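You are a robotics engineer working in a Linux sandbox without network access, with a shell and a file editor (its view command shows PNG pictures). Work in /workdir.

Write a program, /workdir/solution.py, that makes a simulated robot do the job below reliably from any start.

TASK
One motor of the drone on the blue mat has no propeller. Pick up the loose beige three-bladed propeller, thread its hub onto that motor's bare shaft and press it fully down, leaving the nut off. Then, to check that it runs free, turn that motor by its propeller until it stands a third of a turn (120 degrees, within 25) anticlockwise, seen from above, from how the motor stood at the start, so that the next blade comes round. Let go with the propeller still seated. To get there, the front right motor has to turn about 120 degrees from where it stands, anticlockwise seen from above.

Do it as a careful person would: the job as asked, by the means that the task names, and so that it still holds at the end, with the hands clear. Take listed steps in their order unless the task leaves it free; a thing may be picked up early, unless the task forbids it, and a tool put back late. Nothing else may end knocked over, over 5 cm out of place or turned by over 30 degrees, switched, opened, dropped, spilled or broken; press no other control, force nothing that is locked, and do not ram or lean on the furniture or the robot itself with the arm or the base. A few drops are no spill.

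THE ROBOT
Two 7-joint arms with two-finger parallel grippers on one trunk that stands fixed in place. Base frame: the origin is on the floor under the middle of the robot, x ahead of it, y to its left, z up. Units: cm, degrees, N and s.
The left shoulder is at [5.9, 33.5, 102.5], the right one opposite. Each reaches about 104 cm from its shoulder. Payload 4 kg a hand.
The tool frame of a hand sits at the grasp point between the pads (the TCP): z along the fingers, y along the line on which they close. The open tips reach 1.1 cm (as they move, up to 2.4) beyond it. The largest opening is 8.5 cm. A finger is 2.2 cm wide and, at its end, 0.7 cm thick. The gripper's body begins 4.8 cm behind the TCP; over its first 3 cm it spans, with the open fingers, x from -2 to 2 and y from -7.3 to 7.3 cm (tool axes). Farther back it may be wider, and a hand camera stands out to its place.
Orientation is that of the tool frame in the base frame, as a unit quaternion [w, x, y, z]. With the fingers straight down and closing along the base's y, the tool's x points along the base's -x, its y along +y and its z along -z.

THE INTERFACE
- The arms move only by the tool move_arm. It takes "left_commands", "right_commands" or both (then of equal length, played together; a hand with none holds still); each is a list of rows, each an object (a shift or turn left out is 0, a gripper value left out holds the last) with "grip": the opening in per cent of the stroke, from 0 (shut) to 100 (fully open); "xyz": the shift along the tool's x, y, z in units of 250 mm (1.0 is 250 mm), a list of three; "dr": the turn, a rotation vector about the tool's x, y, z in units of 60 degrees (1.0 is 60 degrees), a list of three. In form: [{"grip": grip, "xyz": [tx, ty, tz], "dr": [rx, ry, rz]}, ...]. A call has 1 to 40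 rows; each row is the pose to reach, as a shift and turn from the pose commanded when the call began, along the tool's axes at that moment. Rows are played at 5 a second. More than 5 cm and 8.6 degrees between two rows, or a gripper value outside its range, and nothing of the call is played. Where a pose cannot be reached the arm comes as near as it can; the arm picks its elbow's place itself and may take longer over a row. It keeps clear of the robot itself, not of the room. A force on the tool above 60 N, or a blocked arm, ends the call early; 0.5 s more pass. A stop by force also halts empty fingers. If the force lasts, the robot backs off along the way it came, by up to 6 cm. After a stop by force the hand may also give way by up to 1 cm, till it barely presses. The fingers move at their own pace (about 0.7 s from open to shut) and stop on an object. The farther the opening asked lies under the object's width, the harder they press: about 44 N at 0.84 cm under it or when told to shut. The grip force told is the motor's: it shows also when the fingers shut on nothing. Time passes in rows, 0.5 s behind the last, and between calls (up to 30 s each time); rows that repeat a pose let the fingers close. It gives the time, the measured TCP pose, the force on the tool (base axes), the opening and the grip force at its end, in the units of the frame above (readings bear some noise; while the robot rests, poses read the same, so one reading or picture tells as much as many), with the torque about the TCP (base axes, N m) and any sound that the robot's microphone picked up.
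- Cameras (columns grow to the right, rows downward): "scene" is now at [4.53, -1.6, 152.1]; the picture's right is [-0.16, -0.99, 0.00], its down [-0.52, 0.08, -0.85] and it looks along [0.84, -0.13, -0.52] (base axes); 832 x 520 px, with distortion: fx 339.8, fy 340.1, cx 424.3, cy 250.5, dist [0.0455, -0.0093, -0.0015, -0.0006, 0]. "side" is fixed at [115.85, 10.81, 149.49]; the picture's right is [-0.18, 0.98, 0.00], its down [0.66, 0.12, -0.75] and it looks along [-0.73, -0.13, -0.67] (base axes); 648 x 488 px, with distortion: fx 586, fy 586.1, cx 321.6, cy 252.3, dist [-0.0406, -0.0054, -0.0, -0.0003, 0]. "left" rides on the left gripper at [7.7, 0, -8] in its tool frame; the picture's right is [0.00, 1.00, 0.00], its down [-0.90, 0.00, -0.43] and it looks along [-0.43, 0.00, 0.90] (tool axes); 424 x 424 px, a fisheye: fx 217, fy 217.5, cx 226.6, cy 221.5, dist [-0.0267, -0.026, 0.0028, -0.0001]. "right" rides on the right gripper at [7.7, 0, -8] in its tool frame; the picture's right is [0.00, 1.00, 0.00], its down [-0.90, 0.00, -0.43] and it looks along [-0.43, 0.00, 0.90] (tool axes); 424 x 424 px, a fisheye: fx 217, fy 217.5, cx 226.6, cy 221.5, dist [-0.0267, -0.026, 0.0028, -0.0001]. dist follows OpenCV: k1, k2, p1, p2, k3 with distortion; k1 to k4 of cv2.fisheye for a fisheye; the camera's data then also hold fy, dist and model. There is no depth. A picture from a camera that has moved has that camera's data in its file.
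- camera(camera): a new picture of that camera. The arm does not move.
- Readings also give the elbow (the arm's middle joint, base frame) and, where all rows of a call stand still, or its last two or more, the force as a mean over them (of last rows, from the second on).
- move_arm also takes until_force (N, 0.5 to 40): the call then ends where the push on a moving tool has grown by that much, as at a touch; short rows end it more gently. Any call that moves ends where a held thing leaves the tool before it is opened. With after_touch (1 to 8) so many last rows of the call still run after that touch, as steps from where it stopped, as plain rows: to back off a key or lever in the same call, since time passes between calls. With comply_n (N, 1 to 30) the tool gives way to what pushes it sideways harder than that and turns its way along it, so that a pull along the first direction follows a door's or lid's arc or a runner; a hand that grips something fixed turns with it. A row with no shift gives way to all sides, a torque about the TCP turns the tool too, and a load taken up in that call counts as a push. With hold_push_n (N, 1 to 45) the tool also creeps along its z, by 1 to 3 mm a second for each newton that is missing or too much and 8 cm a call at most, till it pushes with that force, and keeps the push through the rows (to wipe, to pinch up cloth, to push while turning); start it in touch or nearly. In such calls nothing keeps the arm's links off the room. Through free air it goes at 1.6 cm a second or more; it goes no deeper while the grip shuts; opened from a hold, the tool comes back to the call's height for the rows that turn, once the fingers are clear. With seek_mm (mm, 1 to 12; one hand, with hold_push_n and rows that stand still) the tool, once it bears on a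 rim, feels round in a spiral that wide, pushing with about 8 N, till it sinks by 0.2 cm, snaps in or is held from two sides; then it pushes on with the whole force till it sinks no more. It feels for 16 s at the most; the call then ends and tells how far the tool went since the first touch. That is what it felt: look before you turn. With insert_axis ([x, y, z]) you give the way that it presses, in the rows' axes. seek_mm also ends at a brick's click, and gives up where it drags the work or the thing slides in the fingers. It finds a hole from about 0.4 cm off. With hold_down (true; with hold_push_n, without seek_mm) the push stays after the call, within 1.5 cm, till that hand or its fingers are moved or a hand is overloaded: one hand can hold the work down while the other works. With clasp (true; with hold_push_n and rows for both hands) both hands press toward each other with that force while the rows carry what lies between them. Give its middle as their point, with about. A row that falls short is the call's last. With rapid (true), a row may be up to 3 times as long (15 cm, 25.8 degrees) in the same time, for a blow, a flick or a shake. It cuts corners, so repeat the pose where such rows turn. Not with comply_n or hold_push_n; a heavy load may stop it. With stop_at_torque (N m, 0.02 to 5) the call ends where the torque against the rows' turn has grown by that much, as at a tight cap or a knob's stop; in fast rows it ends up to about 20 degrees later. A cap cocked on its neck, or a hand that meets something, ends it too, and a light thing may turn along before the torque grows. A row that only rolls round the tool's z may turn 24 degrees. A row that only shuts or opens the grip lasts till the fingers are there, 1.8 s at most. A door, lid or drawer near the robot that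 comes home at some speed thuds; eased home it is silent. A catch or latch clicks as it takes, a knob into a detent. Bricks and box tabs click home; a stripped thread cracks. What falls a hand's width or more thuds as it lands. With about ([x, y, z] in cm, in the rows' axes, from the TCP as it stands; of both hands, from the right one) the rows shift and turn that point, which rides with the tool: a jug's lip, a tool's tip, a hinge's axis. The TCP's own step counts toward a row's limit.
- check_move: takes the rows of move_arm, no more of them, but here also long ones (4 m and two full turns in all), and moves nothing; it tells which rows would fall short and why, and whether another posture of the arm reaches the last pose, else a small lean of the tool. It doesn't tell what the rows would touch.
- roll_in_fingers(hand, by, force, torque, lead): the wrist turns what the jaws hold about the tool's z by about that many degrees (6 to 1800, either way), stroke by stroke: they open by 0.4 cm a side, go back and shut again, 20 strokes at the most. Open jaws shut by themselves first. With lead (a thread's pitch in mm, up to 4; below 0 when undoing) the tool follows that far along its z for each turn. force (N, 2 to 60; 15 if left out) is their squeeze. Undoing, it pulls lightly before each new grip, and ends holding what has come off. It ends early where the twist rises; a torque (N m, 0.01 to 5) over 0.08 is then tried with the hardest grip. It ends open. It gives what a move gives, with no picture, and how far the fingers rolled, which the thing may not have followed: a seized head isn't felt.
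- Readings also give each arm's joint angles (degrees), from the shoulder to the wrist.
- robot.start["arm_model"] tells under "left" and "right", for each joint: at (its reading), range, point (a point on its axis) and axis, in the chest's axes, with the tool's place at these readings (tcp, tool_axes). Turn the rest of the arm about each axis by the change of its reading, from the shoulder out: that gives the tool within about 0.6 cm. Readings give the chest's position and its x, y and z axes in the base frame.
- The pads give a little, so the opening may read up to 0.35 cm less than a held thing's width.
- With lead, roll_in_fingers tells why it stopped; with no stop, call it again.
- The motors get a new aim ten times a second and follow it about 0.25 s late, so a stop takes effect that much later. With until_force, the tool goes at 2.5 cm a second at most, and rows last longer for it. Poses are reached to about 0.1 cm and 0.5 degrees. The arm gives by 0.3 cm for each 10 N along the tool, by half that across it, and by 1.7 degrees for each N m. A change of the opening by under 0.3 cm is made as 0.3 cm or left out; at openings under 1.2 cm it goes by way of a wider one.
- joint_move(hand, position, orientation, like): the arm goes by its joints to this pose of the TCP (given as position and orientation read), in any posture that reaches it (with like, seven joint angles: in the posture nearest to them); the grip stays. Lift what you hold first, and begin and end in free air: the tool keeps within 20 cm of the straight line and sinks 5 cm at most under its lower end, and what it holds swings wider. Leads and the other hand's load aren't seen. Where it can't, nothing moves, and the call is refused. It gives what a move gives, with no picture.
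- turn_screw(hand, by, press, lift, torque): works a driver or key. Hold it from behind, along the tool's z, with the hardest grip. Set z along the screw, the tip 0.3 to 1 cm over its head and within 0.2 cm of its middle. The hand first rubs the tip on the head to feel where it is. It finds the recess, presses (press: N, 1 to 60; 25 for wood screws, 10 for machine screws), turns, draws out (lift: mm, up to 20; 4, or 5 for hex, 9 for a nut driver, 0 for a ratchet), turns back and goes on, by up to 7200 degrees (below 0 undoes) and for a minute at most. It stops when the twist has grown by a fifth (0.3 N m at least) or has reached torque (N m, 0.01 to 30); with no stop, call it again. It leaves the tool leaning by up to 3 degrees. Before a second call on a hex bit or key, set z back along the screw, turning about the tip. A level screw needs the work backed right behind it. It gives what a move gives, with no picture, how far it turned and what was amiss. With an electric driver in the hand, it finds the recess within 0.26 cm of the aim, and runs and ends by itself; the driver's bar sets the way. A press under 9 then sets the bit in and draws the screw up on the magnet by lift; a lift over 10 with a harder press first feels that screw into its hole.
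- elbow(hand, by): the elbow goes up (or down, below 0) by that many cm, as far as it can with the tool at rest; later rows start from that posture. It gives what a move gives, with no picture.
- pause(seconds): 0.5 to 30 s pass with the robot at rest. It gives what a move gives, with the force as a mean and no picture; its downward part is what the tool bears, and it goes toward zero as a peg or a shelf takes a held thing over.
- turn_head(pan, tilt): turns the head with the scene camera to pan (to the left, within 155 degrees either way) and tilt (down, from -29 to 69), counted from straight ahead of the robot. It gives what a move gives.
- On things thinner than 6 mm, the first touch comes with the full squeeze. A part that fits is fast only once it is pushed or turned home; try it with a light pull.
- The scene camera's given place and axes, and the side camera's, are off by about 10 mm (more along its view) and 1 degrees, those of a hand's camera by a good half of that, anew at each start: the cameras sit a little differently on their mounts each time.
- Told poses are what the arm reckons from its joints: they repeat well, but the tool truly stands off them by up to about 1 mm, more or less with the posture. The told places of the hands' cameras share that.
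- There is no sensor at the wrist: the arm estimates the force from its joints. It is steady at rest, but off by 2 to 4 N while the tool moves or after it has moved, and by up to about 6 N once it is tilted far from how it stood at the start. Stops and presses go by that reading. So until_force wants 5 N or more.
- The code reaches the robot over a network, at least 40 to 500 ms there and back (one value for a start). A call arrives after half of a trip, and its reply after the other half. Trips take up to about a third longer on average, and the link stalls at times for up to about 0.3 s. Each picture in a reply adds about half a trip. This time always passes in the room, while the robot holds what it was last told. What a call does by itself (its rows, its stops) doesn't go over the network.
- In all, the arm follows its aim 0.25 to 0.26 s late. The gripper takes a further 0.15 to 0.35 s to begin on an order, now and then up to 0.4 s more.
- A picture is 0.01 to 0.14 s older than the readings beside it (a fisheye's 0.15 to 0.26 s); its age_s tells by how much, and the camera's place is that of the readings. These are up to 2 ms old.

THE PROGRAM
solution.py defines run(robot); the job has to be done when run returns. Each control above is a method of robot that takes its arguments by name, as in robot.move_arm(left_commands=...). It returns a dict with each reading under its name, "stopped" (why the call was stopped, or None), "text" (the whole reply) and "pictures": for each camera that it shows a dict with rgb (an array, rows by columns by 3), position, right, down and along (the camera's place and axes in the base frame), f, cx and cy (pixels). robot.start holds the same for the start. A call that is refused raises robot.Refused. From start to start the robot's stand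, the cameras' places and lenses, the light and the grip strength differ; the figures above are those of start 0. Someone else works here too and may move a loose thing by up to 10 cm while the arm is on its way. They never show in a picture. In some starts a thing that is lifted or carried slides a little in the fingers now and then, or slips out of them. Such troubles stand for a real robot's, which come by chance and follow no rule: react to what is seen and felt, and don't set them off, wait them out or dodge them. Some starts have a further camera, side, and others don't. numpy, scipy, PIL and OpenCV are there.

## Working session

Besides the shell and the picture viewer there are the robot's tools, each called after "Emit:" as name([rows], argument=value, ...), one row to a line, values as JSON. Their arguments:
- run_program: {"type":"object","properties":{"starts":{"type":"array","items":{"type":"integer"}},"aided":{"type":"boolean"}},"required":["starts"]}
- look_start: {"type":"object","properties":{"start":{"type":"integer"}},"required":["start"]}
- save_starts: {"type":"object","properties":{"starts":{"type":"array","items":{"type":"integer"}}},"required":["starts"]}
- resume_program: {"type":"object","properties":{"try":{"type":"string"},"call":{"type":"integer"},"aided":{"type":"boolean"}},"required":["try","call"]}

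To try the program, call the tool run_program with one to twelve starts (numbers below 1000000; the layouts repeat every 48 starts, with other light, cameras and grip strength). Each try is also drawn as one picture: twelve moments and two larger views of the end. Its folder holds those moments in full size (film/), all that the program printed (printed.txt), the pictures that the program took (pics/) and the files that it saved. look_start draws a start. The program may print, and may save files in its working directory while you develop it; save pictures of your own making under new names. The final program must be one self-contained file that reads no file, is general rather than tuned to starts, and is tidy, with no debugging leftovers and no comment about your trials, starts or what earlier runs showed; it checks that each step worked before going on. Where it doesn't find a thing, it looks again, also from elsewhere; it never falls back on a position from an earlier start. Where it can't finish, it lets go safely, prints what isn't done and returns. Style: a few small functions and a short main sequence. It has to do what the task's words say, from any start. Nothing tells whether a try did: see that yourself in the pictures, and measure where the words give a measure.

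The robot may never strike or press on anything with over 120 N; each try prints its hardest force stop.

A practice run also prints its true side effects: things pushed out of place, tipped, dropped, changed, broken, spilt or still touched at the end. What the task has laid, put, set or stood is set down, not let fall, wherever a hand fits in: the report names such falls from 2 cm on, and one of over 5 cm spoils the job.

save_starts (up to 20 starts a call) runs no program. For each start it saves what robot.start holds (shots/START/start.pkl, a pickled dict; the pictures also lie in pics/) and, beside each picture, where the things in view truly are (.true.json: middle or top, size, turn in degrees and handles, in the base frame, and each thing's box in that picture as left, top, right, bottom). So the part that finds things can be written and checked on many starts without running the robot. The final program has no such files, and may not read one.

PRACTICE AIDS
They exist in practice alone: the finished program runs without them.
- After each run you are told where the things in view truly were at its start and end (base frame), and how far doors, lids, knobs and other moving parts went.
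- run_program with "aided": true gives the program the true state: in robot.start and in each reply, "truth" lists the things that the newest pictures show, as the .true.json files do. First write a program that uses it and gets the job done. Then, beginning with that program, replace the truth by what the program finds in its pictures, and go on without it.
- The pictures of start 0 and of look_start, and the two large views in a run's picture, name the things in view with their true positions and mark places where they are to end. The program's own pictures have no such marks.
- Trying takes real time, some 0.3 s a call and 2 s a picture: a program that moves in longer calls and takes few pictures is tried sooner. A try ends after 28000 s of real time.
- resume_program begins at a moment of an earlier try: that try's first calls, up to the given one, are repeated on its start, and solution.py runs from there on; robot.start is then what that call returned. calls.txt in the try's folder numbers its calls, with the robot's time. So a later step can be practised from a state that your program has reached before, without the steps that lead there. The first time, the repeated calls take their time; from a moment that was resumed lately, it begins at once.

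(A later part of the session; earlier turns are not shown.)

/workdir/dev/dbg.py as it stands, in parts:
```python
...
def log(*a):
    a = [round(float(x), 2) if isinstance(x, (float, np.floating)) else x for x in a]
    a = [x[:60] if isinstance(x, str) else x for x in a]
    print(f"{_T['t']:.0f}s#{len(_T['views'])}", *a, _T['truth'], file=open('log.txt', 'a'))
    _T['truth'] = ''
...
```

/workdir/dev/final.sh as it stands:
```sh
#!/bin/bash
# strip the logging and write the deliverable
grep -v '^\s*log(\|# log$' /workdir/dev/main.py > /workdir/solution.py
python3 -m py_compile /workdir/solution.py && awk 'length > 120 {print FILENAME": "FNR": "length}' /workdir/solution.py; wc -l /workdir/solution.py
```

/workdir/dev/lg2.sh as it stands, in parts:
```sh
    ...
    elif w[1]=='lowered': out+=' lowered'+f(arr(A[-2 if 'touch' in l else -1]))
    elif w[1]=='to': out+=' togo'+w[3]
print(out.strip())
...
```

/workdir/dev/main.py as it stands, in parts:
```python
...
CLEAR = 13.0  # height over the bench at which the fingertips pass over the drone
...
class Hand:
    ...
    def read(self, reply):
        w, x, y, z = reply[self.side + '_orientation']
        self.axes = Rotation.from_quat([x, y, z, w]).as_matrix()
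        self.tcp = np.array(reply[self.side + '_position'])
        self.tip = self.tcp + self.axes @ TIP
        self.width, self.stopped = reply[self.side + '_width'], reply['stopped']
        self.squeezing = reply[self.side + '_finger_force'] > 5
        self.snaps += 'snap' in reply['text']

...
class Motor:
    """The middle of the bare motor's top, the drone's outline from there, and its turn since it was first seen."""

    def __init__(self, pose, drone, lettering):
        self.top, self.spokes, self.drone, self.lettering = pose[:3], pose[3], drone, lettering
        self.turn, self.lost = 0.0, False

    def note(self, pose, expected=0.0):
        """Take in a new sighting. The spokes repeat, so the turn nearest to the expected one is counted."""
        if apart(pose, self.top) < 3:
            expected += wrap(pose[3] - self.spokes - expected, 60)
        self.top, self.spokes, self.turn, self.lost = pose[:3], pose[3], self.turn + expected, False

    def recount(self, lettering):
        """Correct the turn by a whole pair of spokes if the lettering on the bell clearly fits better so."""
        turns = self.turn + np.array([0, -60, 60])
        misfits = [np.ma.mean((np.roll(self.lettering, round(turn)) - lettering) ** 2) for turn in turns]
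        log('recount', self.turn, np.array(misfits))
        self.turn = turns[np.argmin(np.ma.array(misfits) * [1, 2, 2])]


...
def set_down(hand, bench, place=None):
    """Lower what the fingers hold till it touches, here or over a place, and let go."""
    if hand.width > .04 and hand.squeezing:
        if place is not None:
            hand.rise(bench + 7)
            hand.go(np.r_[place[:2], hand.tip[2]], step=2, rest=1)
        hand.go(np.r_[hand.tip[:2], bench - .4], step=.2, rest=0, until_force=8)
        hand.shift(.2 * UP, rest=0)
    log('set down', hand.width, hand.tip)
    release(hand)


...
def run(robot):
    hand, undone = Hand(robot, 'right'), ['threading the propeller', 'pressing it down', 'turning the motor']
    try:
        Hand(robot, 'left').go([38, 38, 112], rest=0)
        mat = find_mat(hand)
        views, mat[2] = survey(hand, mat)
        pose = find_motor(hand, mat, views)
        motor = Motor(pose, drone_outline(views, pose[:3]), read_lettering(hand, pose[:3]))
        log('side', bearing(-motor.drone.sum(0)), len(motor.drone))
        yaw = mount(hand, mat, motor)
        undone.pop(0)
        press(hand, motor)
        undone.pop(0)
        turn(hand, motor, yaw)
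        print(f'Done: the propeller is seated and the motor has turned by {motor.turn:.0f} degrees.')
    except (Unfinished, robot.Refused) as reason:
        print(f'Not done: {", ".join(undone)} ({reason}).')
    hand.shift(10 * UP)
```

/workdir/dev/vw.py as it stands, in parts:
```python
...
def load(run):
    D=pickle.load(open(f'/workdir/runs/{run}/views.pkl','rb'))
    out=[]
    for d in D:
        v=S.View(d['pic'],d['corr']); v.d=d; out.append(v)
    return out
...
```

Emit:
run_program(starts=[8,9,10,11,12], aided=true)

```text
start 8: the program ran to its end; ended at 366 s after 185 calls; force stops 0; side effects: none; picture: runs/048_start8/film.png
truly, at the start (base frame, cm): front right motor middle [75.3, -13.0, 83.1], turned to -0.0 degrees (shut 0.0, open 360.0); propeller middle [62.3, -0.5, 80.4], turned -90.0 degrees; printed camera mount middle [69.5, 7.0, 81.2], turned -90.0 degrees; circuit board middle [70.0, 14.0, 80.6], turned -90.0 degrees; circuit board middle [70.0, 19.0, 80.6], turned -82.0 degrees; solder reel middle [79.5, 7.0, 84.3], turned to -0.0 degrees (shut 0.0, open 360.0); propeller middle [74.6, -32.4, 84.2], turned -90.0 degrees
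truly, at the end (base frame, cm): front right motor middle [75.3, -13.0, 83.1], turned to 119.8 degrees (shut 0.0, open 360.0); propeller middle [75.1, -11.6, 84.2], turned 14.0 degrees; front battery strap middle [84.1, -22.3, 86.5], turned to -0.1 degrees (shut -12.0, open 35.0); rear battery strap middle [86.7, -21.7, 86.5], turned to 0.0 degrees (shut -12.0, open 35.0); propeller nut middle [88.9, -13.3, 84.8], turned -90.0 degrees; racing drone middle [81.8, -22.2, 85.3], turned 117.0 degrees; propeller middle [89.7, -12.6, 84.2], turned -90.0 degrees; rear right motor middle [88.9, -13.3, 83.1], turned to -0.0 degrees (shut 0.0, open 360.0); solder reel middle [79.5, 7.0, 84.3], turned to -0.0 degrees (shut 0.0, open 360.0); propeller nut middle [74.8, -31.1, 84.8], turned -90.0 degrees; propeller middle [74.6, -32.4, 84.2], turned -90.0 degrees; printed camera mount middle [69.5, 7.0, 81.2], turned -90.0 degrees; solder dispenser middle [78.6, 7.0, 82.9], turned -90.0 degrees; front left motor middle [74.8, -31.1, 83.1], turned to -0.0 degrees (shut 0.0, open 360.0); silicone work mat middle [84.8, -22.5, 80.8], turned -90.0 degrees; propeller nut middle [88.4, -31.4, 84.8], turned -90.0 degrees
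truly, parts that move: front right motor turns from 0 (shut) to 360 (open) degrees: -0 at the start, -82.6 to 119.8 on the way, 119.8 at the end; solder reel turns from 0 (shut) to 360 (open) degrees: -0 at the start, -0 to -0 on the way, -0 at the end; front left motor turns from 0 (shut) to 360 (open) degrees: -0 at the start, -0 to -0 on the way, -0 at the end; front battery strap turns from -12 (shut) to 35 (open) degrees: -0 at the start, -0.1 to -0 on the way, -0.1 at the end; rear battery strap turns from -12 (shut) to 35 (open) degrees: 0 at the start, 0 to 0 on the way, 0 at the end; rear right motor turns from 0 (shut) to 360 (open) degrees: -0 at the start, -0 to -0 on the way, -0 at the end; rear left motor turns from 0 (shut) to 360 (open) degrees: -0 at the start, -0 to -0 on the way, 0 at the end; inner screw box lid turns from 0 (shut) to 150 (open) degrees: -0 at the start, -0 to -0 on the way, -0 at the end
Done: the propeller is seated and the motor has turned by 120 degrees.

start 9: the program ran to its end; ended at 274 s after 181 calls; force stops 0; side effects: none; picture: runs/048_start9/film.png
truly, at the start (base frame, cm): front right motor middle [75.3, -8.0, 83.1], turned to -0.0 degrees (shut 0.0, open 360.0); propeller middle [62.3, 4.5, 80.4], turned -90.0 degrees; printed camera mount middle [69.5, 12.0, 81.2], turned -90.0 degrees; circuit board middle [70.0, 19.0, 80.6], turned -90.0 degrees; circuit board middle [70.0, 24.0, 80.6], turned -82.0 degrees
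truly, at the end (base frame, cm): front right motor middle [75.3, -8.0, 83.1], turned to 122.0 degrees (shut 0.0, open 360.0); propeller middle [75.0, -6.7, 84.2], turned 21.0 degrees; front battery strap middle [84.1, -17.3, 86.5], turned to -0.1 degrees (shut -12.0, open 35.0); rear battery strap middle [86.7, -16.7, 86.5], turned to 0.0 degrees (shut -12.0, open 35.0); racing drone middle [81.8, -17.2, 85.3], turned 117.0 degrees; propeller middle [89.7, -7.6, 84.2], turned -90.0 degrees; rear right motor middle [88.9, -8.3, 83.1], turned to -0.0 degrees (shut 0.0, open 360.0); solder reel middle [79.5, 12.0, 84.3], turned to -0.0 degrees (shut 0.0, open 360.0); propeller nut middle [74.8, -26.1, 84.8], turned -90.0 degrees; propeller middle [74.6, -27.5, 84.2], turned -90.0 degrees; printed camera mount middle [69.5, 12.0, 81.2], turned -90.0 degrees; front left motor middle [74.8, -26.1, 83.1], turned to -0.0 degrees (shut 0.0, open 360.0); solder dispenser middle [78.6, 12.0, 82.9], turned -90.0 degrees; silicone work mat middle [84.8, -17.5, 80.8], turned -90.0 degrees; propeller nut middle [88.4, -26.4, 84.8], turned -90.0 degrees; propeller middle [87.7, -25.5, 84.2], turned -90.0 degrees
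truly, parts that move: front right motor turns from 0 (shut) to 360 (open) degrees: -0 at the start, -90.4 to 122 on the way, 122 at the end; front left motor turns from 0 (shut) to 360 (open) degrees: -0 at the start, -0 to -0 on the way, -0 at the end; front battery strap turns from -12 (shut) to 35 (open) degrees: -0 at the start, -0.1 to -0 on the way, -0.1 at the end; rear battery strap turns from -12 (shut) to 35 (open) degrees: 0 at the start, 0 to 0 on the way, 0 at the end; solder reel turns from 0 (shut) to 360 (open) degrees: -0 at the start, -0 to -0 on the way, -0 at the end; rear right motor turns from 0 (shut) to 360 (open) degrees: -0 at the start, -0 to -0 on the way, -0 at the end; rear left motor turns from 0 (shut) to 360 (open) degrees: -0 at the start, -0 to -0 on the way, -0 at the end; inner screw box lid turns from 0 (shut) to 150 (open) degrees: -0 at the start, -0 to -0 on the way, -0 at the end
Done: the propeller is seated and the motor has turned by 122 degrees.

start 10: the program ran to its end; ended at 293 s after 187 calls; force stops 0; side effects: none; picture: runs/048_start10/film.png
truly, at the start (base frame, cm): front right motor middle [80.3, -8.0, 83.1], turned to -0.0 degrees (shut 0.0, open 360.0)
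truly, at the end (base frame, cm): front right motor middle [80.3, -8.0, 83.1], turned to 117.4 degrees (shut 0.0, open 360.0); propeller middle [80.1, -6.6, 84.2], turned 14.0 degrees; front battery strap middle [89.1, -17.3, 86.5], turned to -0.0 degrees (shut -12.0, open 35.0); rear battery strap middle [91.7, -16.7, 86.5], turned to 0.0 degrees (shut -12.0, open 35.0); racing drone middle [86.8, -17.2, 85.3], turned 117.0 degrees; propeller middle [94.7, -7.6, 84.2], turned -90.0 degrees; rear right motor middle [93.9, -8.3, 83.1], turned to -0.0 degrees (shut 0.0, open 360.0); solder reel middle [84.5, 12.0, 84.3], turned to -0.0 degrees (shut 0.0, open 360.0); propeller nut middle [79.8, -26.1, 84.8], turned -90.0 degrees; propeller middle [79.6, -27.5, 84.2], turned -90.0 degrees; printed camera mount middle [74.5, 12.0, 81.2], turned -90.0 degrees; front left motor middle [79.8, -26.1, 83.1], turned to -0.0 degrees (shut 0.0, open 360.0); solder dispenser middle [83.6, 12.0, 82.9], turned -90.0 degrees; silicone work mat middle [89.7, -17.5, 80.8], turned -90.0 degrees; propeller nut middle [93.4, -26.4, 84.8], turned -90.0 degrees; propeller middle [92.7, -25.6, 84.2], turned -90.0 degrees
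truly, parts that move: front right motor turns from 0 (shut) to 360 (open) degrees: -0 at the start, -83.3 to 117.4 on the way, 117.4 at the end; front left motor turns from 0 (shut) to 360 (open) degrees: -0 at the start, -0 to -0 on the way, -0 at the end; front battery strap turns from -12 (shut) to 35 (open) degrees: -0 at the start, -0 to -0 on the way, -0 at the end; rear battery strap turns from -12 (shut) to 35 (open) degrees: 0 at the start, 0 to 0 on the way, 0 at the end; solder reel turns from 0 (shut) to 360 (open) degrees: -0 at the start, -0 to -0 on the way, -0 at the end; rear right motor turns from 0 (shut) to 360 (open) degrees: -0 at the start, -0 to -0 on the way, -0 at the end; rear left motor turns from 0 (shut) to 360 (open) degrees: -0 at the start, -0 to -0 on the way, -0 at the end; inner screw box lid turns from 0 (shut) to 150 (open) degrees: -0 at the start, -0 to -0 on the way, -0 at the end
Done: the propeller is seated and the motor has turned by 118 degrees.

start 11: the program ran to its end; ended at 277 s after 181 calls; force stops 0; side effects: none; picture: runs/048_start11/film.png
truly, at the start (base frame, cm): front right motor middle [80.3, -3.0, 83.1], turned to -0.0 degrees (shut 0.0, open 360.0)
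truly, at the end (base frame, cm): front right motor middle [80.3, -3.0, 83.1], turned to 112.5 degrees (shut 0.0, open 360.0); propeller middle [80.3, -1.6, 84.2], turned 7.0 degrees; front battery strap middle [89.1, -12.3, 86.5], turned to -0.1 degrees (shut -12.0, open 35.0); rear battery strap middle [91.7, -11.7, 86.5], turned to 0.0 degrees (shut -12.0, open 35.0); racing drone middle [86.8, -12.2, 85.3], turned 117.0 degrees; propeller nut middle [93.9, -3.3, 84.8], turned -90.0 degrees; propeller middle [94.7, -2.6, 84.2], turned -90.0 degrees; rear right motor middle [93.9, -3.3, 83.1], turned to -0.0 degrees (shut 0.0, open 360.0); solder reel middle [84.5, 17.0, 84.3], turned to -0.0 degrees (shut 0.0, open 360.0); propeller nut middle [79.8, -21.1, 84.8], turned -90.0 degrees; propeller middle [79.6, -22.5, 84.2], turned -90.0 degrees; printed camera mount middle [74.5, 17.0, 81.2], turned -90.0 degrees; front left motor middle [79.8, -21.1, 83.1], turned to 0.0 degrees (shut 0.0, open 360.0); solder dispenser middle [83.6, 17.0, 82.9], turned -90.0 degrees; silicone work mat middle [89.8, -12.5, 80.8], turned -90.0 degrees; propeller nut middle [93.4, -21.4, 84.8], turned -90.0 degrees
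truly, parts that move: front right motor turns from 0 (shut) to 360 (open) degrees: -0 at the start, -69.7 to 112.5 on the way, 112.5 at the end; front left motor turns from 0 (shut) to 360 (open) degrees: -0 at the start, -0 to -0 on the way, 0 at the end; front battery strap turns from -12 (shut) to 35 (open) degrees: -0 at the start, -0.1 to -0 on the way, -0.1 at the end; rear battery strap turns from -12 (shut) to 35 (open) degrees: 0 at the start, 0 to 0 on the way, 0 at the end; solder reel turns from 0 (shut) to 360 (open) degrees: -0 at the start, -0 to -0 on the way, -0 at the end; rear right motor turns from 0 (shut) to 360 (open) degrees: -0 at the start, -0 to -0 on the way, -0 at the end; rear left motor turns from 0 (shut) to 360 (open) degrees: -0 at the start, -0 to -0 on the way, -0 at the end; inner screw box lid turns from 0 (shut) to 150 (open) degrees: -0 at the start, -0 to -0 on the way, -0 at the end
Done: the propeller is seated and the motor has turned by 112 degrees.

start 12: the program ran to its end; ended at 265 s after 182 calls; force stops 0; side effects: none; picture: runs/048_start12/film.png
truly, at the start (base frame, cm): front right motor middle [75.3, -3.0, 83.1], turned to -0.0 degrees (shut 0.0, open 360.0); propeller middle [62.3, 9.5, 80.4], turned -90.0 degrees; printed camera mount middle [69.5, 17.0, 81.2], turned -90.0 degrees; propeller middle [74.6, -22.5, 84.2], turned -90.0 degrees; circuit board middle [70.0, 24.0, 80.6], turned -90.0 degrees; front left motor middle [74.8, -21.1, 83.1], turned to -0.0 degrees (shut 0.0, open 360.0); circuit board middle [70.0, 29.0, 80.6], turned -82.0 degrees
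truly, at the end (base frame, cm): front right motor middle [75.1, -3.1, 83.1], turned to 115.7 degrees (shut 0.0, open 360.0); propeller middle [75.0, -1.7, 84.2], turned 15.0 degrees; front battery strap middle [84.0, -12.3, 86.5], turned to -0.1 degrees (shut -12.0, open 35.0); rear battery strap middle [86.6, -11.7, 86.5], turned to 0.0 degrees (shut -12.0, open 35.0); racing drone middle [81.8, -12.2, 85.3], turned 117.0 degrees; propeller middle [89.6, -2.6, 84.2], turned -90.0 degrees; rear right motor middle [88.7, -3.3, 83.1], turned to 0.0 degrees (shut 0.0, open 360.0); solder reel middle [79.5, 17.0, 84.3], turned to -0.0 degrees (shut 0.0, open 360.0); propeller nut middle [74.8, -21.1, 84.8], turned -90.0 degrees; propeller middle [74.6, -22.5, 84.2], turned -90.0 degrees; printed camera mount middle [69.5, 17.0, 81.2], turned -90.0 degrees; front left motor middle [74.8, -21.1, 83.1], turned to 0.0 degrees (shut 0.0, open 360.0); solder dispenser middle [78.6, 17.0, 82.9], turned -90.0 degrees; silicone work mat middle [84.7, -12.5, 80.8], turned -90.0 degrees; propeller nut middle [88.4, -21.4, 84.8], turned -90.0 degrees; propeller middle [87.6, -20.5, 84.2], turned -90.0 degrees
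truly, parts that move: front right motor turns from 0 (shut) to 360 (open) degrees: -0 at the start, -78.6 to 115.7 on the way, 115.7 at the end; front left motor turns from 0 (shut) to 360 (open) degrees: -0 at the start, -0 to -0 on the way, 0 at the end; front battery strap turns from -12 (shut) to 35 (open) degrees: -0 at the start, -0.1 to -0 on the way, -0.1 at the end; rear battery strap turns from -12 (shut) to 35 (open) degrees: 0 at the start, 0 to 0 on the way, 0 at the end; rear right motor turns from 0 (shut) to 360 (open) degrees: -0 at the start, -0 to -0 on the way, 0 at the end; rear left motor turns from 0 (shut) to 360 (open) degrees: -0 at the start, -0 to -0 on the way, -0 at the end; solder reel turns from 0 (shut) to 360 (open) degrees: -0 at the start, -0 to -0 on the way, -0 at the end; inner screw box lid turns from 0 (shut) to 150 (open) degrees: -0 at the start, -0 to -0 on the way, -0 at the end
Done: the propeller is seated and the motor has turned by 116 degrees.
```

```bash
cd /workdir; for s in 8 9 10 11 12; do grep -h "recount" runs/048_start$s/log.txt | tr -s ' ' | cut -d' ' -f3- | tr '\n' ';'; echo; done; grep -c SHORT runs/048*/log.txt | tr '\n' ' '; grep -h "lowered" runs/048*/log.txt | tr -s ' ' | cut -c1-130; python3 - <<'P'
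import pickle,numpy as np,glob
for f in sorted(glob.glob('/workdir/runs/048*/views.pkl')):
    D=pickle.load(open(f,'rb')); q=np.array([d['q'] for d in D]); print(f.split('/')[3],q[10:14,5].round(),q[:,5].min().round(),abs(q[:,6]).max().round(),end=' | ')
P
```

```text
-1.67 [ 41.76 3541.97 4042.32] ;-47.98 [ 204.54 2553.73 3351.64] ;-72.92 [ 322.78 411.57 3024.04] ;27.61 [ 40.03 2997.27 4986.25] ;58.52 [ 250.52 1788.68 3203.82] ;
-3.49 [ 32.89 2295.87 3908.25] ;-50.96 [ 496.79 1609.16 2171. ] ;-89.49 [ 571.65 165.25 1896.52] ;11.35 [ 159.96 2657.46 3324.61] ;39.57 [ 239.88 972.88 3082.36] ;
-8.15 [ 76.35 2611.04 3419.93] ;-50.74 [ 193.34 1535.36 2848.55] ;-82.99 [ 815. 34.38 2091.25] ;14.82 [ 121.08 3760.05 3075.05] ;42.88 [ 270.88 1003.88 3209.97] ;
9.3 [ 41.26 2774.81 3419.27] ;-33.45 [ 205.42 3187.13 3028.33] ;-68.26 [ 525.42 193.54 2402.76] ;28.05 [ 29.65 2052.67 4220.45] ;59.96 [ 158.75 1435.34 2837.04] ;
4.05 [ 125.37 2737.83 5367.64] ;-42.79 [ 232.53 2654.75 3610.92] ;-67.98 [ 615.38 706.26 2424.37] ;32.11 [ 55.4 2106.25 4685.19] ;62.27 [ 203.65 1524.04 3645.66] ;
runs/048_start10/log.txt:0 runs/048_start11/log.txt:0 runs/048_start12/log.txt:0 runs/048_start8/log.txt:0 runs/048_start9/log.txt:0 114s#21 lowered [[1, 0], [-1, -4], [0, 5], [-2, -2], [1, -3], [0, -4], [2, 5], [1, 0]] [-0.02 0.06 1.01] 1.22 None 
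99s#21 lowered [[0, 0], [0, 3]] [ 0.02 -0.02 1.01] 1.19 None 
96s#21 lowered [[-5, 0], [0, 0]] [-0.04 -0.02 1.06] 1.21 None 
136s#21 lowered [[-2, 1], [7, 0], [-7, -2], [-3, -4], [2, 4], [-2, 0]] [-0. -0.05 1.02] 1.25 None 
99s#21 lowered [[7, 1], [0, -1]] [-0.04 -0.04 1.02] 1.24 None 
048_start10 [56. 41. 37. 45.] 16.0 54.0 | 048_start11 [58. 43. 38. 47.] 19.0 53.0 | 048_start12 [52. 40. 35. 42.] 11.0 55.0 | 048_start8 [48. 36. 31. 38.] 6.0 54.0 | 048_start9 [49. 38. 33. 39.] 10.0 57.0 | 
```

```bash
cd /workdir; python3 - <<'P'
s=open('dev/main.py').read()
def rep(a,b):
    global s
    assert s.count(a)==1,(a,s.count(a)); s=s.replace(a,b)
rep('''        turns = self.turn + np.array([0, -60, 60])
        misfits = [np.ma.mean((np.roll(self.lettering, round(turn)) - lettering) ** 2) for turn in turns]
        log('recount', self.turn, np.array(misfits))
        self.turn = turns[np.argmin(np.ma.array(misfits) * [1, 2, 2])]
''','''        turns = [self.turn] + [turn for turn in (self.turn - 60, self.turn + 60) if abs(turn) < 90]
        misfits = ((np.ma.array([np.roll(self.lettering, round(turn)) for turn in turns]) - lettering) ** 2).mean(1)
        log('recount', self.turn, np.array(misfits))
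        if misfits.min() < misfits[0] / 2:
            self.turn = turns[misfits.argmin()]
''')
open('dev/main.py','w').write(s)
P
sed -i "s/    elif w\[1\]=='to':/    elif w[1]=='recount': out+=' RECOUNT'+' '.join(w[2:])\n    elif w[1]=='to':/" dev/lg2.sh
(cat dev/main.py dev/dbg.py; echo "DROPS=2; FLIP=True"; cat dev/trouble2.py) > solution.py; python3 -m py_compile solution.py
```

```text
(no output)
```

Emit:
run_program(starts=[33,37,38], aided=true)

```text
start 33: the program ran to its end; ended at 876 s after 488 calls; force stops 0; side effects: none; picture: runs/049_start33/film.png
truly, at the start (base frame, cm): front right motor middle [75.3, -13.0, 83.1], turned to -0.0 degrees (shut 0.0, open 360.0); propeller middle [62.3, -0.5, 80.4], turned -90.0 degrees; brass insert middle [69.5, 7.0, 82.2], slid to 0.0 (shut 0.0, open 0.5); circuit board middle [70.0, 14.0, 80.6], turned -90.0 degrees; circuit board middle [70.0, 19.0, 80.6], turned -82.0 degrees; printed camera mount middle [69.5, 7.0, 81.2], turned -90.0 degrees; battery pack middle [71.0, 35.0, 82.4], turned -90.0 degrees
truly, at the end (base frame, cm): front right motor middle [75.3, -13.0, 83.1], turned to 120.7 degrees (shut 0.0, open 360.0); propeller middle [75.1, -14.3, 84.2], turned -178.0 degrees; front battery strap middle [84.1, -22.3, 86.5], turned to -0.1 degrees (shut -12.0, open 35.0); rear battery strap middle [86.7, -21.7, 86.5], turned to 0.0 degrees (shut -12.0, open 35.0); propeller nut middle [88.9, -13.3, 84.8], turned -90.0 degrees; racing drone middle [81.8, -22.2, 85.3], turned 117.0 degrees; propeller middle [89.7, -12.6, 84.2], turned -90.0 degrees; rear right motor middle [88.9, -13.3, 83.1], turned to 0.0 degrees (shut 0.0, open 360.0); solder reel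 middle [79.5, 7.0, 84.3], turned to -0.0 degrees (shut 0.0, open 360.0); brass insert middle [69.5, 7.0, 82.2], slid to 0.0 (shut 0.0, open 0.5); propeller nut middle [74.8, -31.1, 84.8], turned -90.0 degrees; propeller middle [74.6, -32.5, 84.2], turned -90.0 degrees; printed camera mount middle [69.5, 7.0, 81.2], turned -90.0 degrees; solder dispenser middle [78.6, 7.0, 82.9], turned -90.0 degrees; front left motor middle [74.8, -31.1, 83.1], turned to 0.0 degrees (shut 0.0, open 360.0); silicone work mat middle [84.8, -22.5, 80.8], turned -90.0 degrees
truly, parts that move: front right motor turns from 0 (shut) to 360 (open) degrees: -0 at the start, -49.4 to 120.7 on the way, 120.7 at the end; brass insert slides from 0 (shut) to 5 (open) mm: 0 at the start, 0 to 0 on the way, 0 at the end; front left motor turns from 0 (shut) to 360 (open) degrees: -0 at the start, -0 to -0 on the way, 0 at the end; solder reel turns from 0 (shut) to 360 (open) degrees: -0 at the start, -0 to -0 on the way, -0 at the end; front battery strap turns from -12 (shut) to 35 (open) degrees: -0 at the start, -0.1 to -0 on the way, -0.1 at the end; rear battery strap turns from -12 (shut) to 35 (open) degrees: 0 at the start, 0 to 0 on the way, 0 at the end; rear right motor turns from 0 (shut) to 360 (open) degrees: -0 at the start, -0 to -0 on the way, 0 at the end; rear left motor turns from 0 (shut) to 360 (open) degrees: -0 at the start, -0 to -0 on the way, 0 at the end
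Done: the propeller is seated and the motor has turned by 121 degrees.

start 37: the program ran to its end; ended at 1133 s after 691 calls; force stops 0; side effects: none; picture: runs/049_start37/film.png
truly, at the start (base frame, cm): front right motor middle [75.3, -13.0, 83.1], turned to -0.0 degrees (shut 0.0, open 360.0); propeller middle [62.3, -0.5, 80.4], turned -90.0 degrees; propeller nut middle [74.8, -31.1, 84.8], turned -90.0 degrees
truly, at the end (base frame, cm): front right motor middle [72.7, -15.8, 83.1], turned to 121.2 degrees (shut 0.0, open 360.0); propeller middle [72.9, -14.5, 84.2], turned 0.0 degrees; front battery strap middle [83.0, -23.5, 86.5], turned to -0.1 degrees (shut -12.0, open 35.0); propeller nut middle [86.2, -13.9, 84.8], turned -80.0 degrees; rear battery strap middle [85.4, -22.5, 86.5], turned to 0.0 degrees (shut -12.0, open 35.0); propeller middle [86.9, -13.0, 84.2], turned -80.0 degrees; racing drone middle [80.7, -23.8, 85.3], turned 126.0 degrees; rear right motor middle [86.2, -13.9, 83.1], turned to -0.0 degrees (shut 0.0, open 360.0); propeller nut middle [75.3, -33.7, 84.8], turned -80.0 degrees; propeller middle [75.4, -35.1, 84.2], turned -80.0 degrees; brass insert middle [69.5, 7.0, 82.2], slid to 0.0 (shut 0.0, open 0.5); front left motor middle [75.3, -33.7, 83.1], turned to -0.0 degrees (shut 0.0, open 360.0); silicone work mat middle [84.6, -22.6, 80.8], turned -90.0 degrees; solder reel middle [79.5, 7.0, 84.3], turned to -0.0 degrees (shut 0.0, open 360.0); printed camera mount middle [69.5, 7.0, 81.2], turned -90.0 degrees; solder dispenser middle [78.6, 7.0, 82.9], turned -90.0 degrees
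truly, parts that move: front right motor turns from 0 (shut) to 360 (open) degrees: -0 at the start, -0 to 121.2 on the way, 121.2 at the end; brass insert slides from 0 (shut) to 5 (open) mm: 0 at the start, 0 to 0 on the way, 0 at the end; solder reel turns from 0 (shut) to 360 (open) degrees: -0 at the start, -0 to -0 on the way, -0 at the end; front left motor turns from 0 (shut) to 360 (open) degrees: -0 at the start, -0 to -0 on the way, -0 at the end; front battery strap turns from -12 (shut) to 35 (open) degrees: -0 at the start, -0.1 to -0 on the way, -0.1 at the end; rear battery strap turns from -12 (shut) to 35 (open) degrees: 0 at the start, 0 to 0 on the way, 0 at the end; rear right motor turns from 0 (shut) to 360 (open) degrees: -0 at the start, -0 to -0 on the way, -0 at the end; rear left motor turns from 0 (shut) to 360 (open) degrees: -0 at the start, -0 to -0 on the way, -0 at the end
Done: the propeller is seated and the motor has turned by 120 degrees.

start 38: the program ran to its end; ended at 504 s after 278 calls; force stops 0; side effects: none; picture: runs/049_start38/film.png
truly, at the start (base frame, cm): front right motor middle [75.3, -8.0, 83.1], turned to -0.0 degrees (shut 0.0, open 360.0); propeller middle [62.3, 4.5, 80.4], turned -90.0 degrees
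truly, at the end (base frame, cm): front right motor middle [75.2, -8.0, 83.1], turned to 119.9 degrees (shut 0.0, open 360.0); propeller middle [74.1, -8.7, 84.2], turned 131.0 degrees; front battery strap middle [84.1, -17.3, 86.5], turned to -0.1 degrees (shut -12.0, open 35.0); rear battery strap middle [86.6, -16.7, 86.5], turned to 0.0 degrees (shut -12.0, open 35.0); racing drone middle [81.8, -17.2, 85.3], turned 117.0 degrees; propeller nut middle [88.8, -8.3, 84.8], turned -90.0 degrees; propeller middle [89.7, -7.6, 84.2], turned -90.0 degrees; rear right motor middle [88.8, -8.3, 83.1], turned to 0.0 degrees (shut 0.0, open 360.0); solder reel middle [79.5, 12.0, 84.3], turned to -0.0 degrees (shut 0.0, open 360.0); propeller nut middle [74.8, -26.1, 84.8], turned -90.0 degrees; propeller middle [74.6, -27.5, 84.2], turned -90.0 degrees; printed camera mount middle [69.5, 12.0, 81.2], turned -90.0 degrees; front left motor middle [74.8, -26.1, 83.1], turned to -0.0 degrees (shut 0.0, open 360.0); solder dispenser middle [78.6, 12.0, 82.9], turned -90.0 degrees; silicone work mat middle [84.7, -17.5, 80.8], turned -90.0 degrees; propeller nut middle [93.6, -4.2, 81.0], turned -90.0 degrees
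truly, parts that move: front right motor turns from 0 (shut) to 360 (open) degrees: -0 at the start, -0 to 119.9 on the way, 119.9 at the end; front left motor turns from 0 (shut) to 360 (open) degrees: -0 at the start, -0 to -0 on the way, -0 at the end; front battery strap turns from -12 (shut) to 35 (open) degrees: -0 at the start, -0.1 to -0 on the way, -0.1 at the end; rear battery strap turns from -12 (shut) to 35 (open) degrees: 0 at the start, 0 to 0 on the way, 0 at the end; solder reel turns from 0 (shut) to 360 (open) degrees: -0 at the start, -0 to -0 on the way, -0 at the end; rear right motor turns from 0 (shut) to 360 (open) degrees: -0 at the start, -0 to -0 on the way, 0 at the end; rear left motor turns from 0 (shut) to 360 (open) degrees: -0 at the start, -0 to -0 on the way, 0 at the end; brass insert slides from 0 (shut) to 5 (open) mm: 0 at the start, 0 to 0 on the way, 0 at the end
Done: the propeller is seated and the motor has turned by 121 degrees.
```

```bash
cd /workdir; dev/lg2.sh 049_start33 049_start37 049_start38 | cut -c1-190
```

```text
== 049_start33
#19 (-14.3 12.7 -3.2) y3 p-1 r-0 t2 M-0.0 hub1.2 STOP:the held thing left the  down0.0
 #22 (-21.1 9.4 -3.1) y-3 p0 r181 t0 M-0.0 blade-5 h-3.1 d-0.4 w0.64 down0.2
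FLIPPED
 #27 (-21.3 6.4 -3.3) y34 p1 r180 t180 M-0.0 blade32 h-3.4 d-0.1 w0.6 down0.12
 #32 (-20.0 3.4 -3.2) y-56 p-0 r1 t0 M-0.0 hub1.24
DROPPED down0.0 [m0.46]
 #42 (-3.4 -1.0 -2.3) y-26 p-9 r-2 t9 M-0.0 blade-144 h-2.5 d-0.6 w0.64 STOP:the held thing left the  NOT down0.0 [m0.44]
 #51 (-3.1 -1.2 -2.5) y-32 p2 r-1 t1 M0.4 blade90 h-2.4 d-0.5 w0.12 down0.12
 #56 (-14.7 0.3 -3.2) y-63 p-0 r1 t0 M0.4 hub1.2
DROPPED down0.0 [m0.45]
 #70 (-3.6 -1.9 -2.2) y-18 p-8 r-1 t9 M0.4 blade-136 h-2.4 d-0.6 w0.6 STOP:the held thing left the  NOT down0.0 [m0.45]
 #79 (-3.0 -2.6 -2.2) y-30 p6 r13 t14 M0.4 blade-150 h-3.0 d-0.1 w0.0 down0.0 [m0.49]
 #88 (-3.1 -2.5 -2.2) y-30 p7 r14 t14 M0.4 blade-150 h-3.0 d-0.1 w0.0 down0.0 [m0.46]
 #97 (-3.0 -2.4 -2.2) y-29 p7 r14 t14 M0.4 blade-149 h-3.0 d-0.1 w0.0 down0.0 [m0.46]
 #106 (-3.1 -2.3 -2.3) y-29 p6 r14 t14 M0.4 blade-149 h-3.1 d0.1 w0.0 down0.0 [m0.47]
 #115 (-3.1 -2.1 -2.5) y-30 p2 r-1 t1 M0.4 blade-148 h-2.2 d-0.8 free w0.52 down0.04
 #120 (-9.9 -4.0 -2.9) y-56 p-4 r5 t7 M-49.4 hub1.2 lowered(-0.0 -0.0 1.1) RECOUNT10.33 [4300.21 131.52 6964.64] | T [75.2, -11.7, 84.3] y12.0 t0 M[75.3, -13.0] -48.9 togo168.85 pushed togo3
== 049_start37
#19 (-14.3 12.7 -3.1) y3 p-2 r1 t2 M-0.0 hub1.2 STOP:the held thing left the  down0.0
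 #22 (-21.1 9.7 -3.0) y-3 p0 r0 t0 M-0.0 blade-1 h-3.0 d-0.4 w0.8 STOP:the held thing left the  NOT down0.0
FLIPPED
 #27 (-21.3 10.5 -3.1) y-18 p-1 r1 t0 M-0.0 hub1.2
DROPPED down0.0 [m0.17]
 #41 (-0.1 -2.5 -0.3) y-12 p7 r31 t33 M-0.0 blade111 h2.5 d-0.9 free w1.12 down1.08
 #46 (-6.8 -5.6 -2.5) y-6 p-7 r-0 t7 M6.2 hub1.24
DROPPED down0.0 [m0.17]
 #60 (-2.2 -0.2 -0.3) y-7 p-46 r1 t46 M6.2 blade-4 h3.7 d-0.9 free w0.28 STOP:the held thing left the  NOT down0.0 [m0.25]
 #69 (-0.8 3.6 -2.4) y-11 p4 r-5 t9 M6.2 blade-9 h-2.7 d-0.1 w0.0 down0.0 [m0.25]
 #78 (-1.3 3.2 -2.5) y-15 p3 r-0 t4 M6.2 blade-133 h-2.2 d-0.4 w0.24 STOP:the held thing left the  NOT down0.0 [m0.21]
 #87 (-1.9 4.1 -2.5) y-4 p-0 r0 t0 M6.2 blade-2 h-2.4 d-0.3 w0.76 NOT touch down0.16 [m0.22]
 #96 (-1.1 6.0 -2.4) y-18 p0 r1 t0 M8.6 hub1.24 lowered(0.0 -0.0 2.5) STOP:the held thing left the  lowered(0.0 0.0 2.9) down0.0 [m0.25]
 #113 (2.5 -1.7 -0.8) y2 p17 r11 t22 M8.7 blade121 h1.0 d-0.9 free w0.76 down0.16
 #118 (-4.0 -8.7 -2.2) y-7 p-11 r0 t11 M9.3 hub0.0 down0.0
 #123 (-4.0 -8.7 -2.2) y-6 p-8 r-1 t8 M9.3 hub1.24 down1.2
 #138 (-17.9 13.0 -3.2) y-13 p-0 r0 t0 M9.3 hub1.2 STOP:the held thing left the  SHORT down0.0 [m0.21]
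 #149 (-7.2 -0.1 -2.8) y-18 p-10 r-1 t10 M9.3 hub1.2 STOP:the held thing left the  lowered(0.0 -0.0 3.1) down0.0 [m0.14]
 #164 (0.0 0.9 0.5) y-31 p-4 r-8 t10 M9.3 blade-149 h1.1 d-1.0 free w0.2 STOP:the held thing left the  NOT down0.0 [m0.27]
 #173 (1.1 -2.8 -1.1) y-57 p-24 r8 t25 M6.9 blade-54 h1.3 d4.2 w0.0 down0.0 [m0.28]
 #182 (1.3 -2.6 -1.4) y-56 p-22 r8 t25 M7.0 blade-170 h-2.9 d-0.1 w0.16 down0.16
 #187 (-4.8 -9.3 -2.7) y-76 p2 r5 t5 M10.6 hub1.24 lowered(-0.0 -0.0 1.0) RECOUNT8.8 [ 882.49 5544.84 1116.64] | T [73.9, -16.5, 84.3] y-110.0 t0 M[72.7, -15.8] 10.6 togo111.26 pushed togo-0
== 049_start38
#19 (-14.3 12.7 -3.1) y3 p-1 r-0 t2 M-0.0 hub1.24 down1.24
 #22 (-20.8 9.5 -3.1) y4 p1 r-0 t0 M-0.0 blade6 h-3.1 d-0.4 w0.78 down0.25
FLIPPED
 #27 (-20.8 6.8 -3.1) y43 p1 r180 t180 M-0.0 blade41 h-3.2 d-0.3 w0.43 down0.03
 #32 (-19.6 5.1 -3.1) y-49 p0 r0 t0 M-0.0 hub1.21
DROPPED down0.0 [m0.24]
 #42 (-4.1 2.8 -2.2) y-3 p-9 r-1 t10 M-0.0 hub1.24
DROPPED down0.0 [m0.17]
 #56 (-0.5 -0.9 0.6) y-8 p-2 r9 t10 M0.0 blade-6 h0.9 d-0.8 free w0.12 down0.15
 #61 (-8.0 -1.3 -2.6) y-23 p-3 r0 t4 M3.0 hub1.21 lowered(-0.0 0.0 1.1) RECOUNT5.34 [ 152.99 3055.14 2646.92] | T [75.1, -6.6, 84.3] y15.0 t0 M[75.2, -8.0] 4.3 togo114.53 pushed togo-0.59
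```

```bash
cd /workdir; grep -v "peak\|SOUND\| prop " runs/049_start37/log.txt | tr -s ' ' | awk -F'#' '{split($2,a," "); if (a[1]>=110 && a[1]<=134) print}' | cut -c1-200
```

```text
612s#110 wide motor 0.25 [-0.01 0. 0.07 -0.05] 9.05 
612s#110 fallen 45.39 [ 2.53 -1.69 -0.92] [ 1.88 18.05 12.9 ] 22.06 
626s#113 close 20.23 20.51 22.16 [ 77.3 -14.71 82.61 1.92 17.34 11.13] | T [78.8, -14.9, 82.3] y-95.0 t22 M[75.0, -13.0] 8.7
626s#113 merits [[-0.1, 2.8, 0.9, 4.6, 5.7], [7.8, -1.3, -2.4, 3.5, 5.2], [-0.1, -6.5, -0.9, 0.8, 3.2]] 
641s#113 blade [-2.64 4.48 1.81] [-0.01 0. -0.9 ] [ 74.66 -10.24 84.42] None 
644s#113 pinched 0.76 
647s#113 lifted 0.16 None 
651s#113 carried 0.16 None 
654s#113 set down 0.16 [ 70.56 -16.59 85.91] 
674s#118 close 31.97 10.95 34.88 [ 70.81 -21.72 81.28 -7.25 -10.95 0.16] | T [72.3, -22.1, 81.7] y-100.0 t11 M[72.3, -15.6] 9.3
678s#118 touch [0.24 0.2 1.01] 82.28 touch F[ 3.4 2.8 -0.6] 
683s#118 gripped 0.0 [-0.28 0.03 1.09] 
683s#118 set down 0.0 [ 70.53 -21.69 82.37] 
702s#123 close 33.45 7.98 37.58 [ 70.84 -21.73 81.27 -6.29 -7.9 -1.11] | T [72.3, -22.0, 81.5] y-99.0 t8 M[72.4, -15.9] 9.3
708s#123 touch [ 0.48 0.18 -0.19] 81.08 touch F[2.5 2.2 2.6] 
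714s#123 gripped 1.24 [-0.12 0. -0.02] 
719s#125 motor 0.09 [ 75.15 -13.32 83.16 42.01] | T [74.8, -8.8, 87.0] y-105.0 t1 M[72.4, -16.0] 9.3
732s#125 set down 1.2 [54.32 -3.08 80.44] 
767s#133 motor 0.7 [ 72.12 -16.12 83.5 59.51] 
```

```bash
cd /workdir; python3 - <<'P'
s=open('dev/main.py').read()
def rep(a,b):
    global s
    assert s.count(a)==1,(a,s.count(a)); s=s.replace(a,b)
rep('''        self.squeezing = reply[self.side + '_finger_force'] > 5
''','''        self.holding = self.width > .04 and reply[self.side + '_finger_force'] > 5
''')
rep("    if hand.width > .04 and hand.squeezing:\n","    if hand.holding:\n")
rep('''        print(f'Not done: {", ".join(undone)} ({reason}).')
''','''        print(f'Not done: {", ".join(undone)} ({reason}).')
        if hand.holding:
            set_down(hand, hand.tip[2] - CLEAR)
''')
rep('''    """The middle of the bare motor's top, the drone's outline from there, and its turn since it was first seen."""''',
    '''    """The bare motor: the middle of its top, the drone's outline from there, and its turn since first seen."""''')
open('dev/main.py','w').write(s)
P
dev/final.sh; python3 -m pyflakes solution.py 2>&1 | head; grep -n "log\b\|truth\|open(" solution.py; cp dev/main.py dev/main_050.py; sed -n '/^def mount/,$p' solution.py
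```

```text
811 /workdir/solution.py
python3.13: No module named pyflakes
118:        self.metal = cv2.GaussianBlur(np.log(rgb.min(2) + 10), (0, 0), .5)
def mount(hand, mat, motor):
    """Fetch the propeller and thread it onto the shaft, again if it is lost on the way. Returns its yaw there."""
    places = []
    for _ in range(20):
        if motor.lost:
            motor.note(find_motor(hand, mat))
        pose = find_propeller(hand, mat[2], motor)
        misses = sum(apart(pose, place) < 1 for place in places)
        places.append(np.r_[pose[:2], mat[2]])
        spare = places[0] - 7 * heading(facing(places[0]))  # free bench, a little nearer than where it first lay
        on_shaft = apart(pose, motor.top) < .5 and slant(pose) < 12
        if not on_shaft:
            if not fetch(hand, pose, motor, spare, misses):
                continue
            if thread(hand, motor):
                release(hand)
            else:
                set_down(hand, mat[2], spare)
        if on_shaft or apart(hand.tip, motor.top) < 1.5:
            yaw = check_seat(hand, motor)
            if yaw is not None:
                if len(places) > 1:  # a propeller that fell may have spun the motor
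                    motor.recount(read_lettering(hand, motor.top))
                return yaw
    raise Unfinished('the propeller did not go onto the shaft')


def press(hand, motor):
    """Push on the hub on both sides of the shaft, harder each time, until it snaps home."""
    for force in (12, 18, 26):
        hand.go(motor.top + 2.8 * UP, lean(facing(motor.top)), grip=10)
        hand.go(motor.top + 1.5 * UP, step=.3, until_force=8)
        hand.shift(-3 * UP, step=.08, rest=0, until_force=force)
        down = hand.tip[2] - motor.top[2] < SEATED + .6
        # The fingers open before they lift, lest they have closed on the shaft.
        hand.follow([(hand.tip + rise * UP, hand.axes) for rise in (.1, .2, .3, .3, .3, .3)], grip=24)
        hand.rise(motor.top[2] + 2.8)
        if down and hand.snaps:
            return
    if not down:
        raise Unfinished('the hub did not go fully down')


def push_blade(hand, motor, yaw, by):
    """Sweep with a fingertip the blade whose way lies farthest from the drone. Returns how far it was swept."""
    way, axes, outward = np.sign(by), lean(facing(motor.top)), bearing(-motor.drone.sum(0))
    course = np.linspace(yaw - 45 * way, yaw + by - 17 * way, int(abs(by) / 4) + 8)
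    course += outward + wrap(course.mean() - outward, 120) - course.mean()
    arc = motor.top + 4 * heading(course) + .15 * UP
    hand.go(arc[0] + 3.2 * UP, axes, grip=0)
    hand.go(arc[0], axes, step=.5, rest=0, until_force=8)
    if hand.tip[2] > arc[0, 2] + .25:
        return 0
    hand.follow([(tip, axes) for tip in arc], until_force=10)
    reached = np.linalg.norm(arc - hand.tip, axis=1).argmin()
    hand.follow([(tip, axes) for tip in arc[reached::-1][:4]], until_force=10)
    return way * max(abs(by) - abs(course[-1] - course[reached]), 0)


def turn(hand, motor, yaw):
    """Turn the motor by its propeller, last seen at yaw, until it stands at the goal."""
    swept = 0
    for _ in range(8):
        yaw = check_seat(hand, motor, yaw + swept, swept)
        if yaw is None:
            raise Unfinished('the propeller is not seated')
        if abs(GOAL - motor.turn) < 9:
            return
        swept = push_blade(hand, motor, yaw, np.clip(GOAL - motor.turn, -130, 130))
    raise Unfinished('the motor did not follow its propeller')


def run(robot):
    hand, undone = Hand(robot, 'right'), ['threading the propeller', 'pressing it down', 'turning the motor']
    try:
        Hand(robot, 'left').go([38, 38, 112], rest=0)
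        mat = find_mat(hand)
        views, mat[2] = survey(hand, mat)
        pose = find_motor(hand, mat, views)
        motor = Motor(pose, drone_outline(views, pose[:3]), read_lettering(hand, pose[:3]))
        yaw = mount(hand, mat, motor)
        undone.pop(0)
        press(hand, motor)
        undone.pop(0)
        turn(hand, motor, yaw)
        print(f'Done: the propeller is seated and the motor has turned by {motor.turn:.0f} degrees.')
    except (Unfinished, robot.Refused) as reason:
        print(f'Not done: {", ".join(undone)} ({reason}).')
        if hand.holding:
            set_down(hand, hand.tip[2] - CLEAR)
    hand.shift(10 * UP)
```

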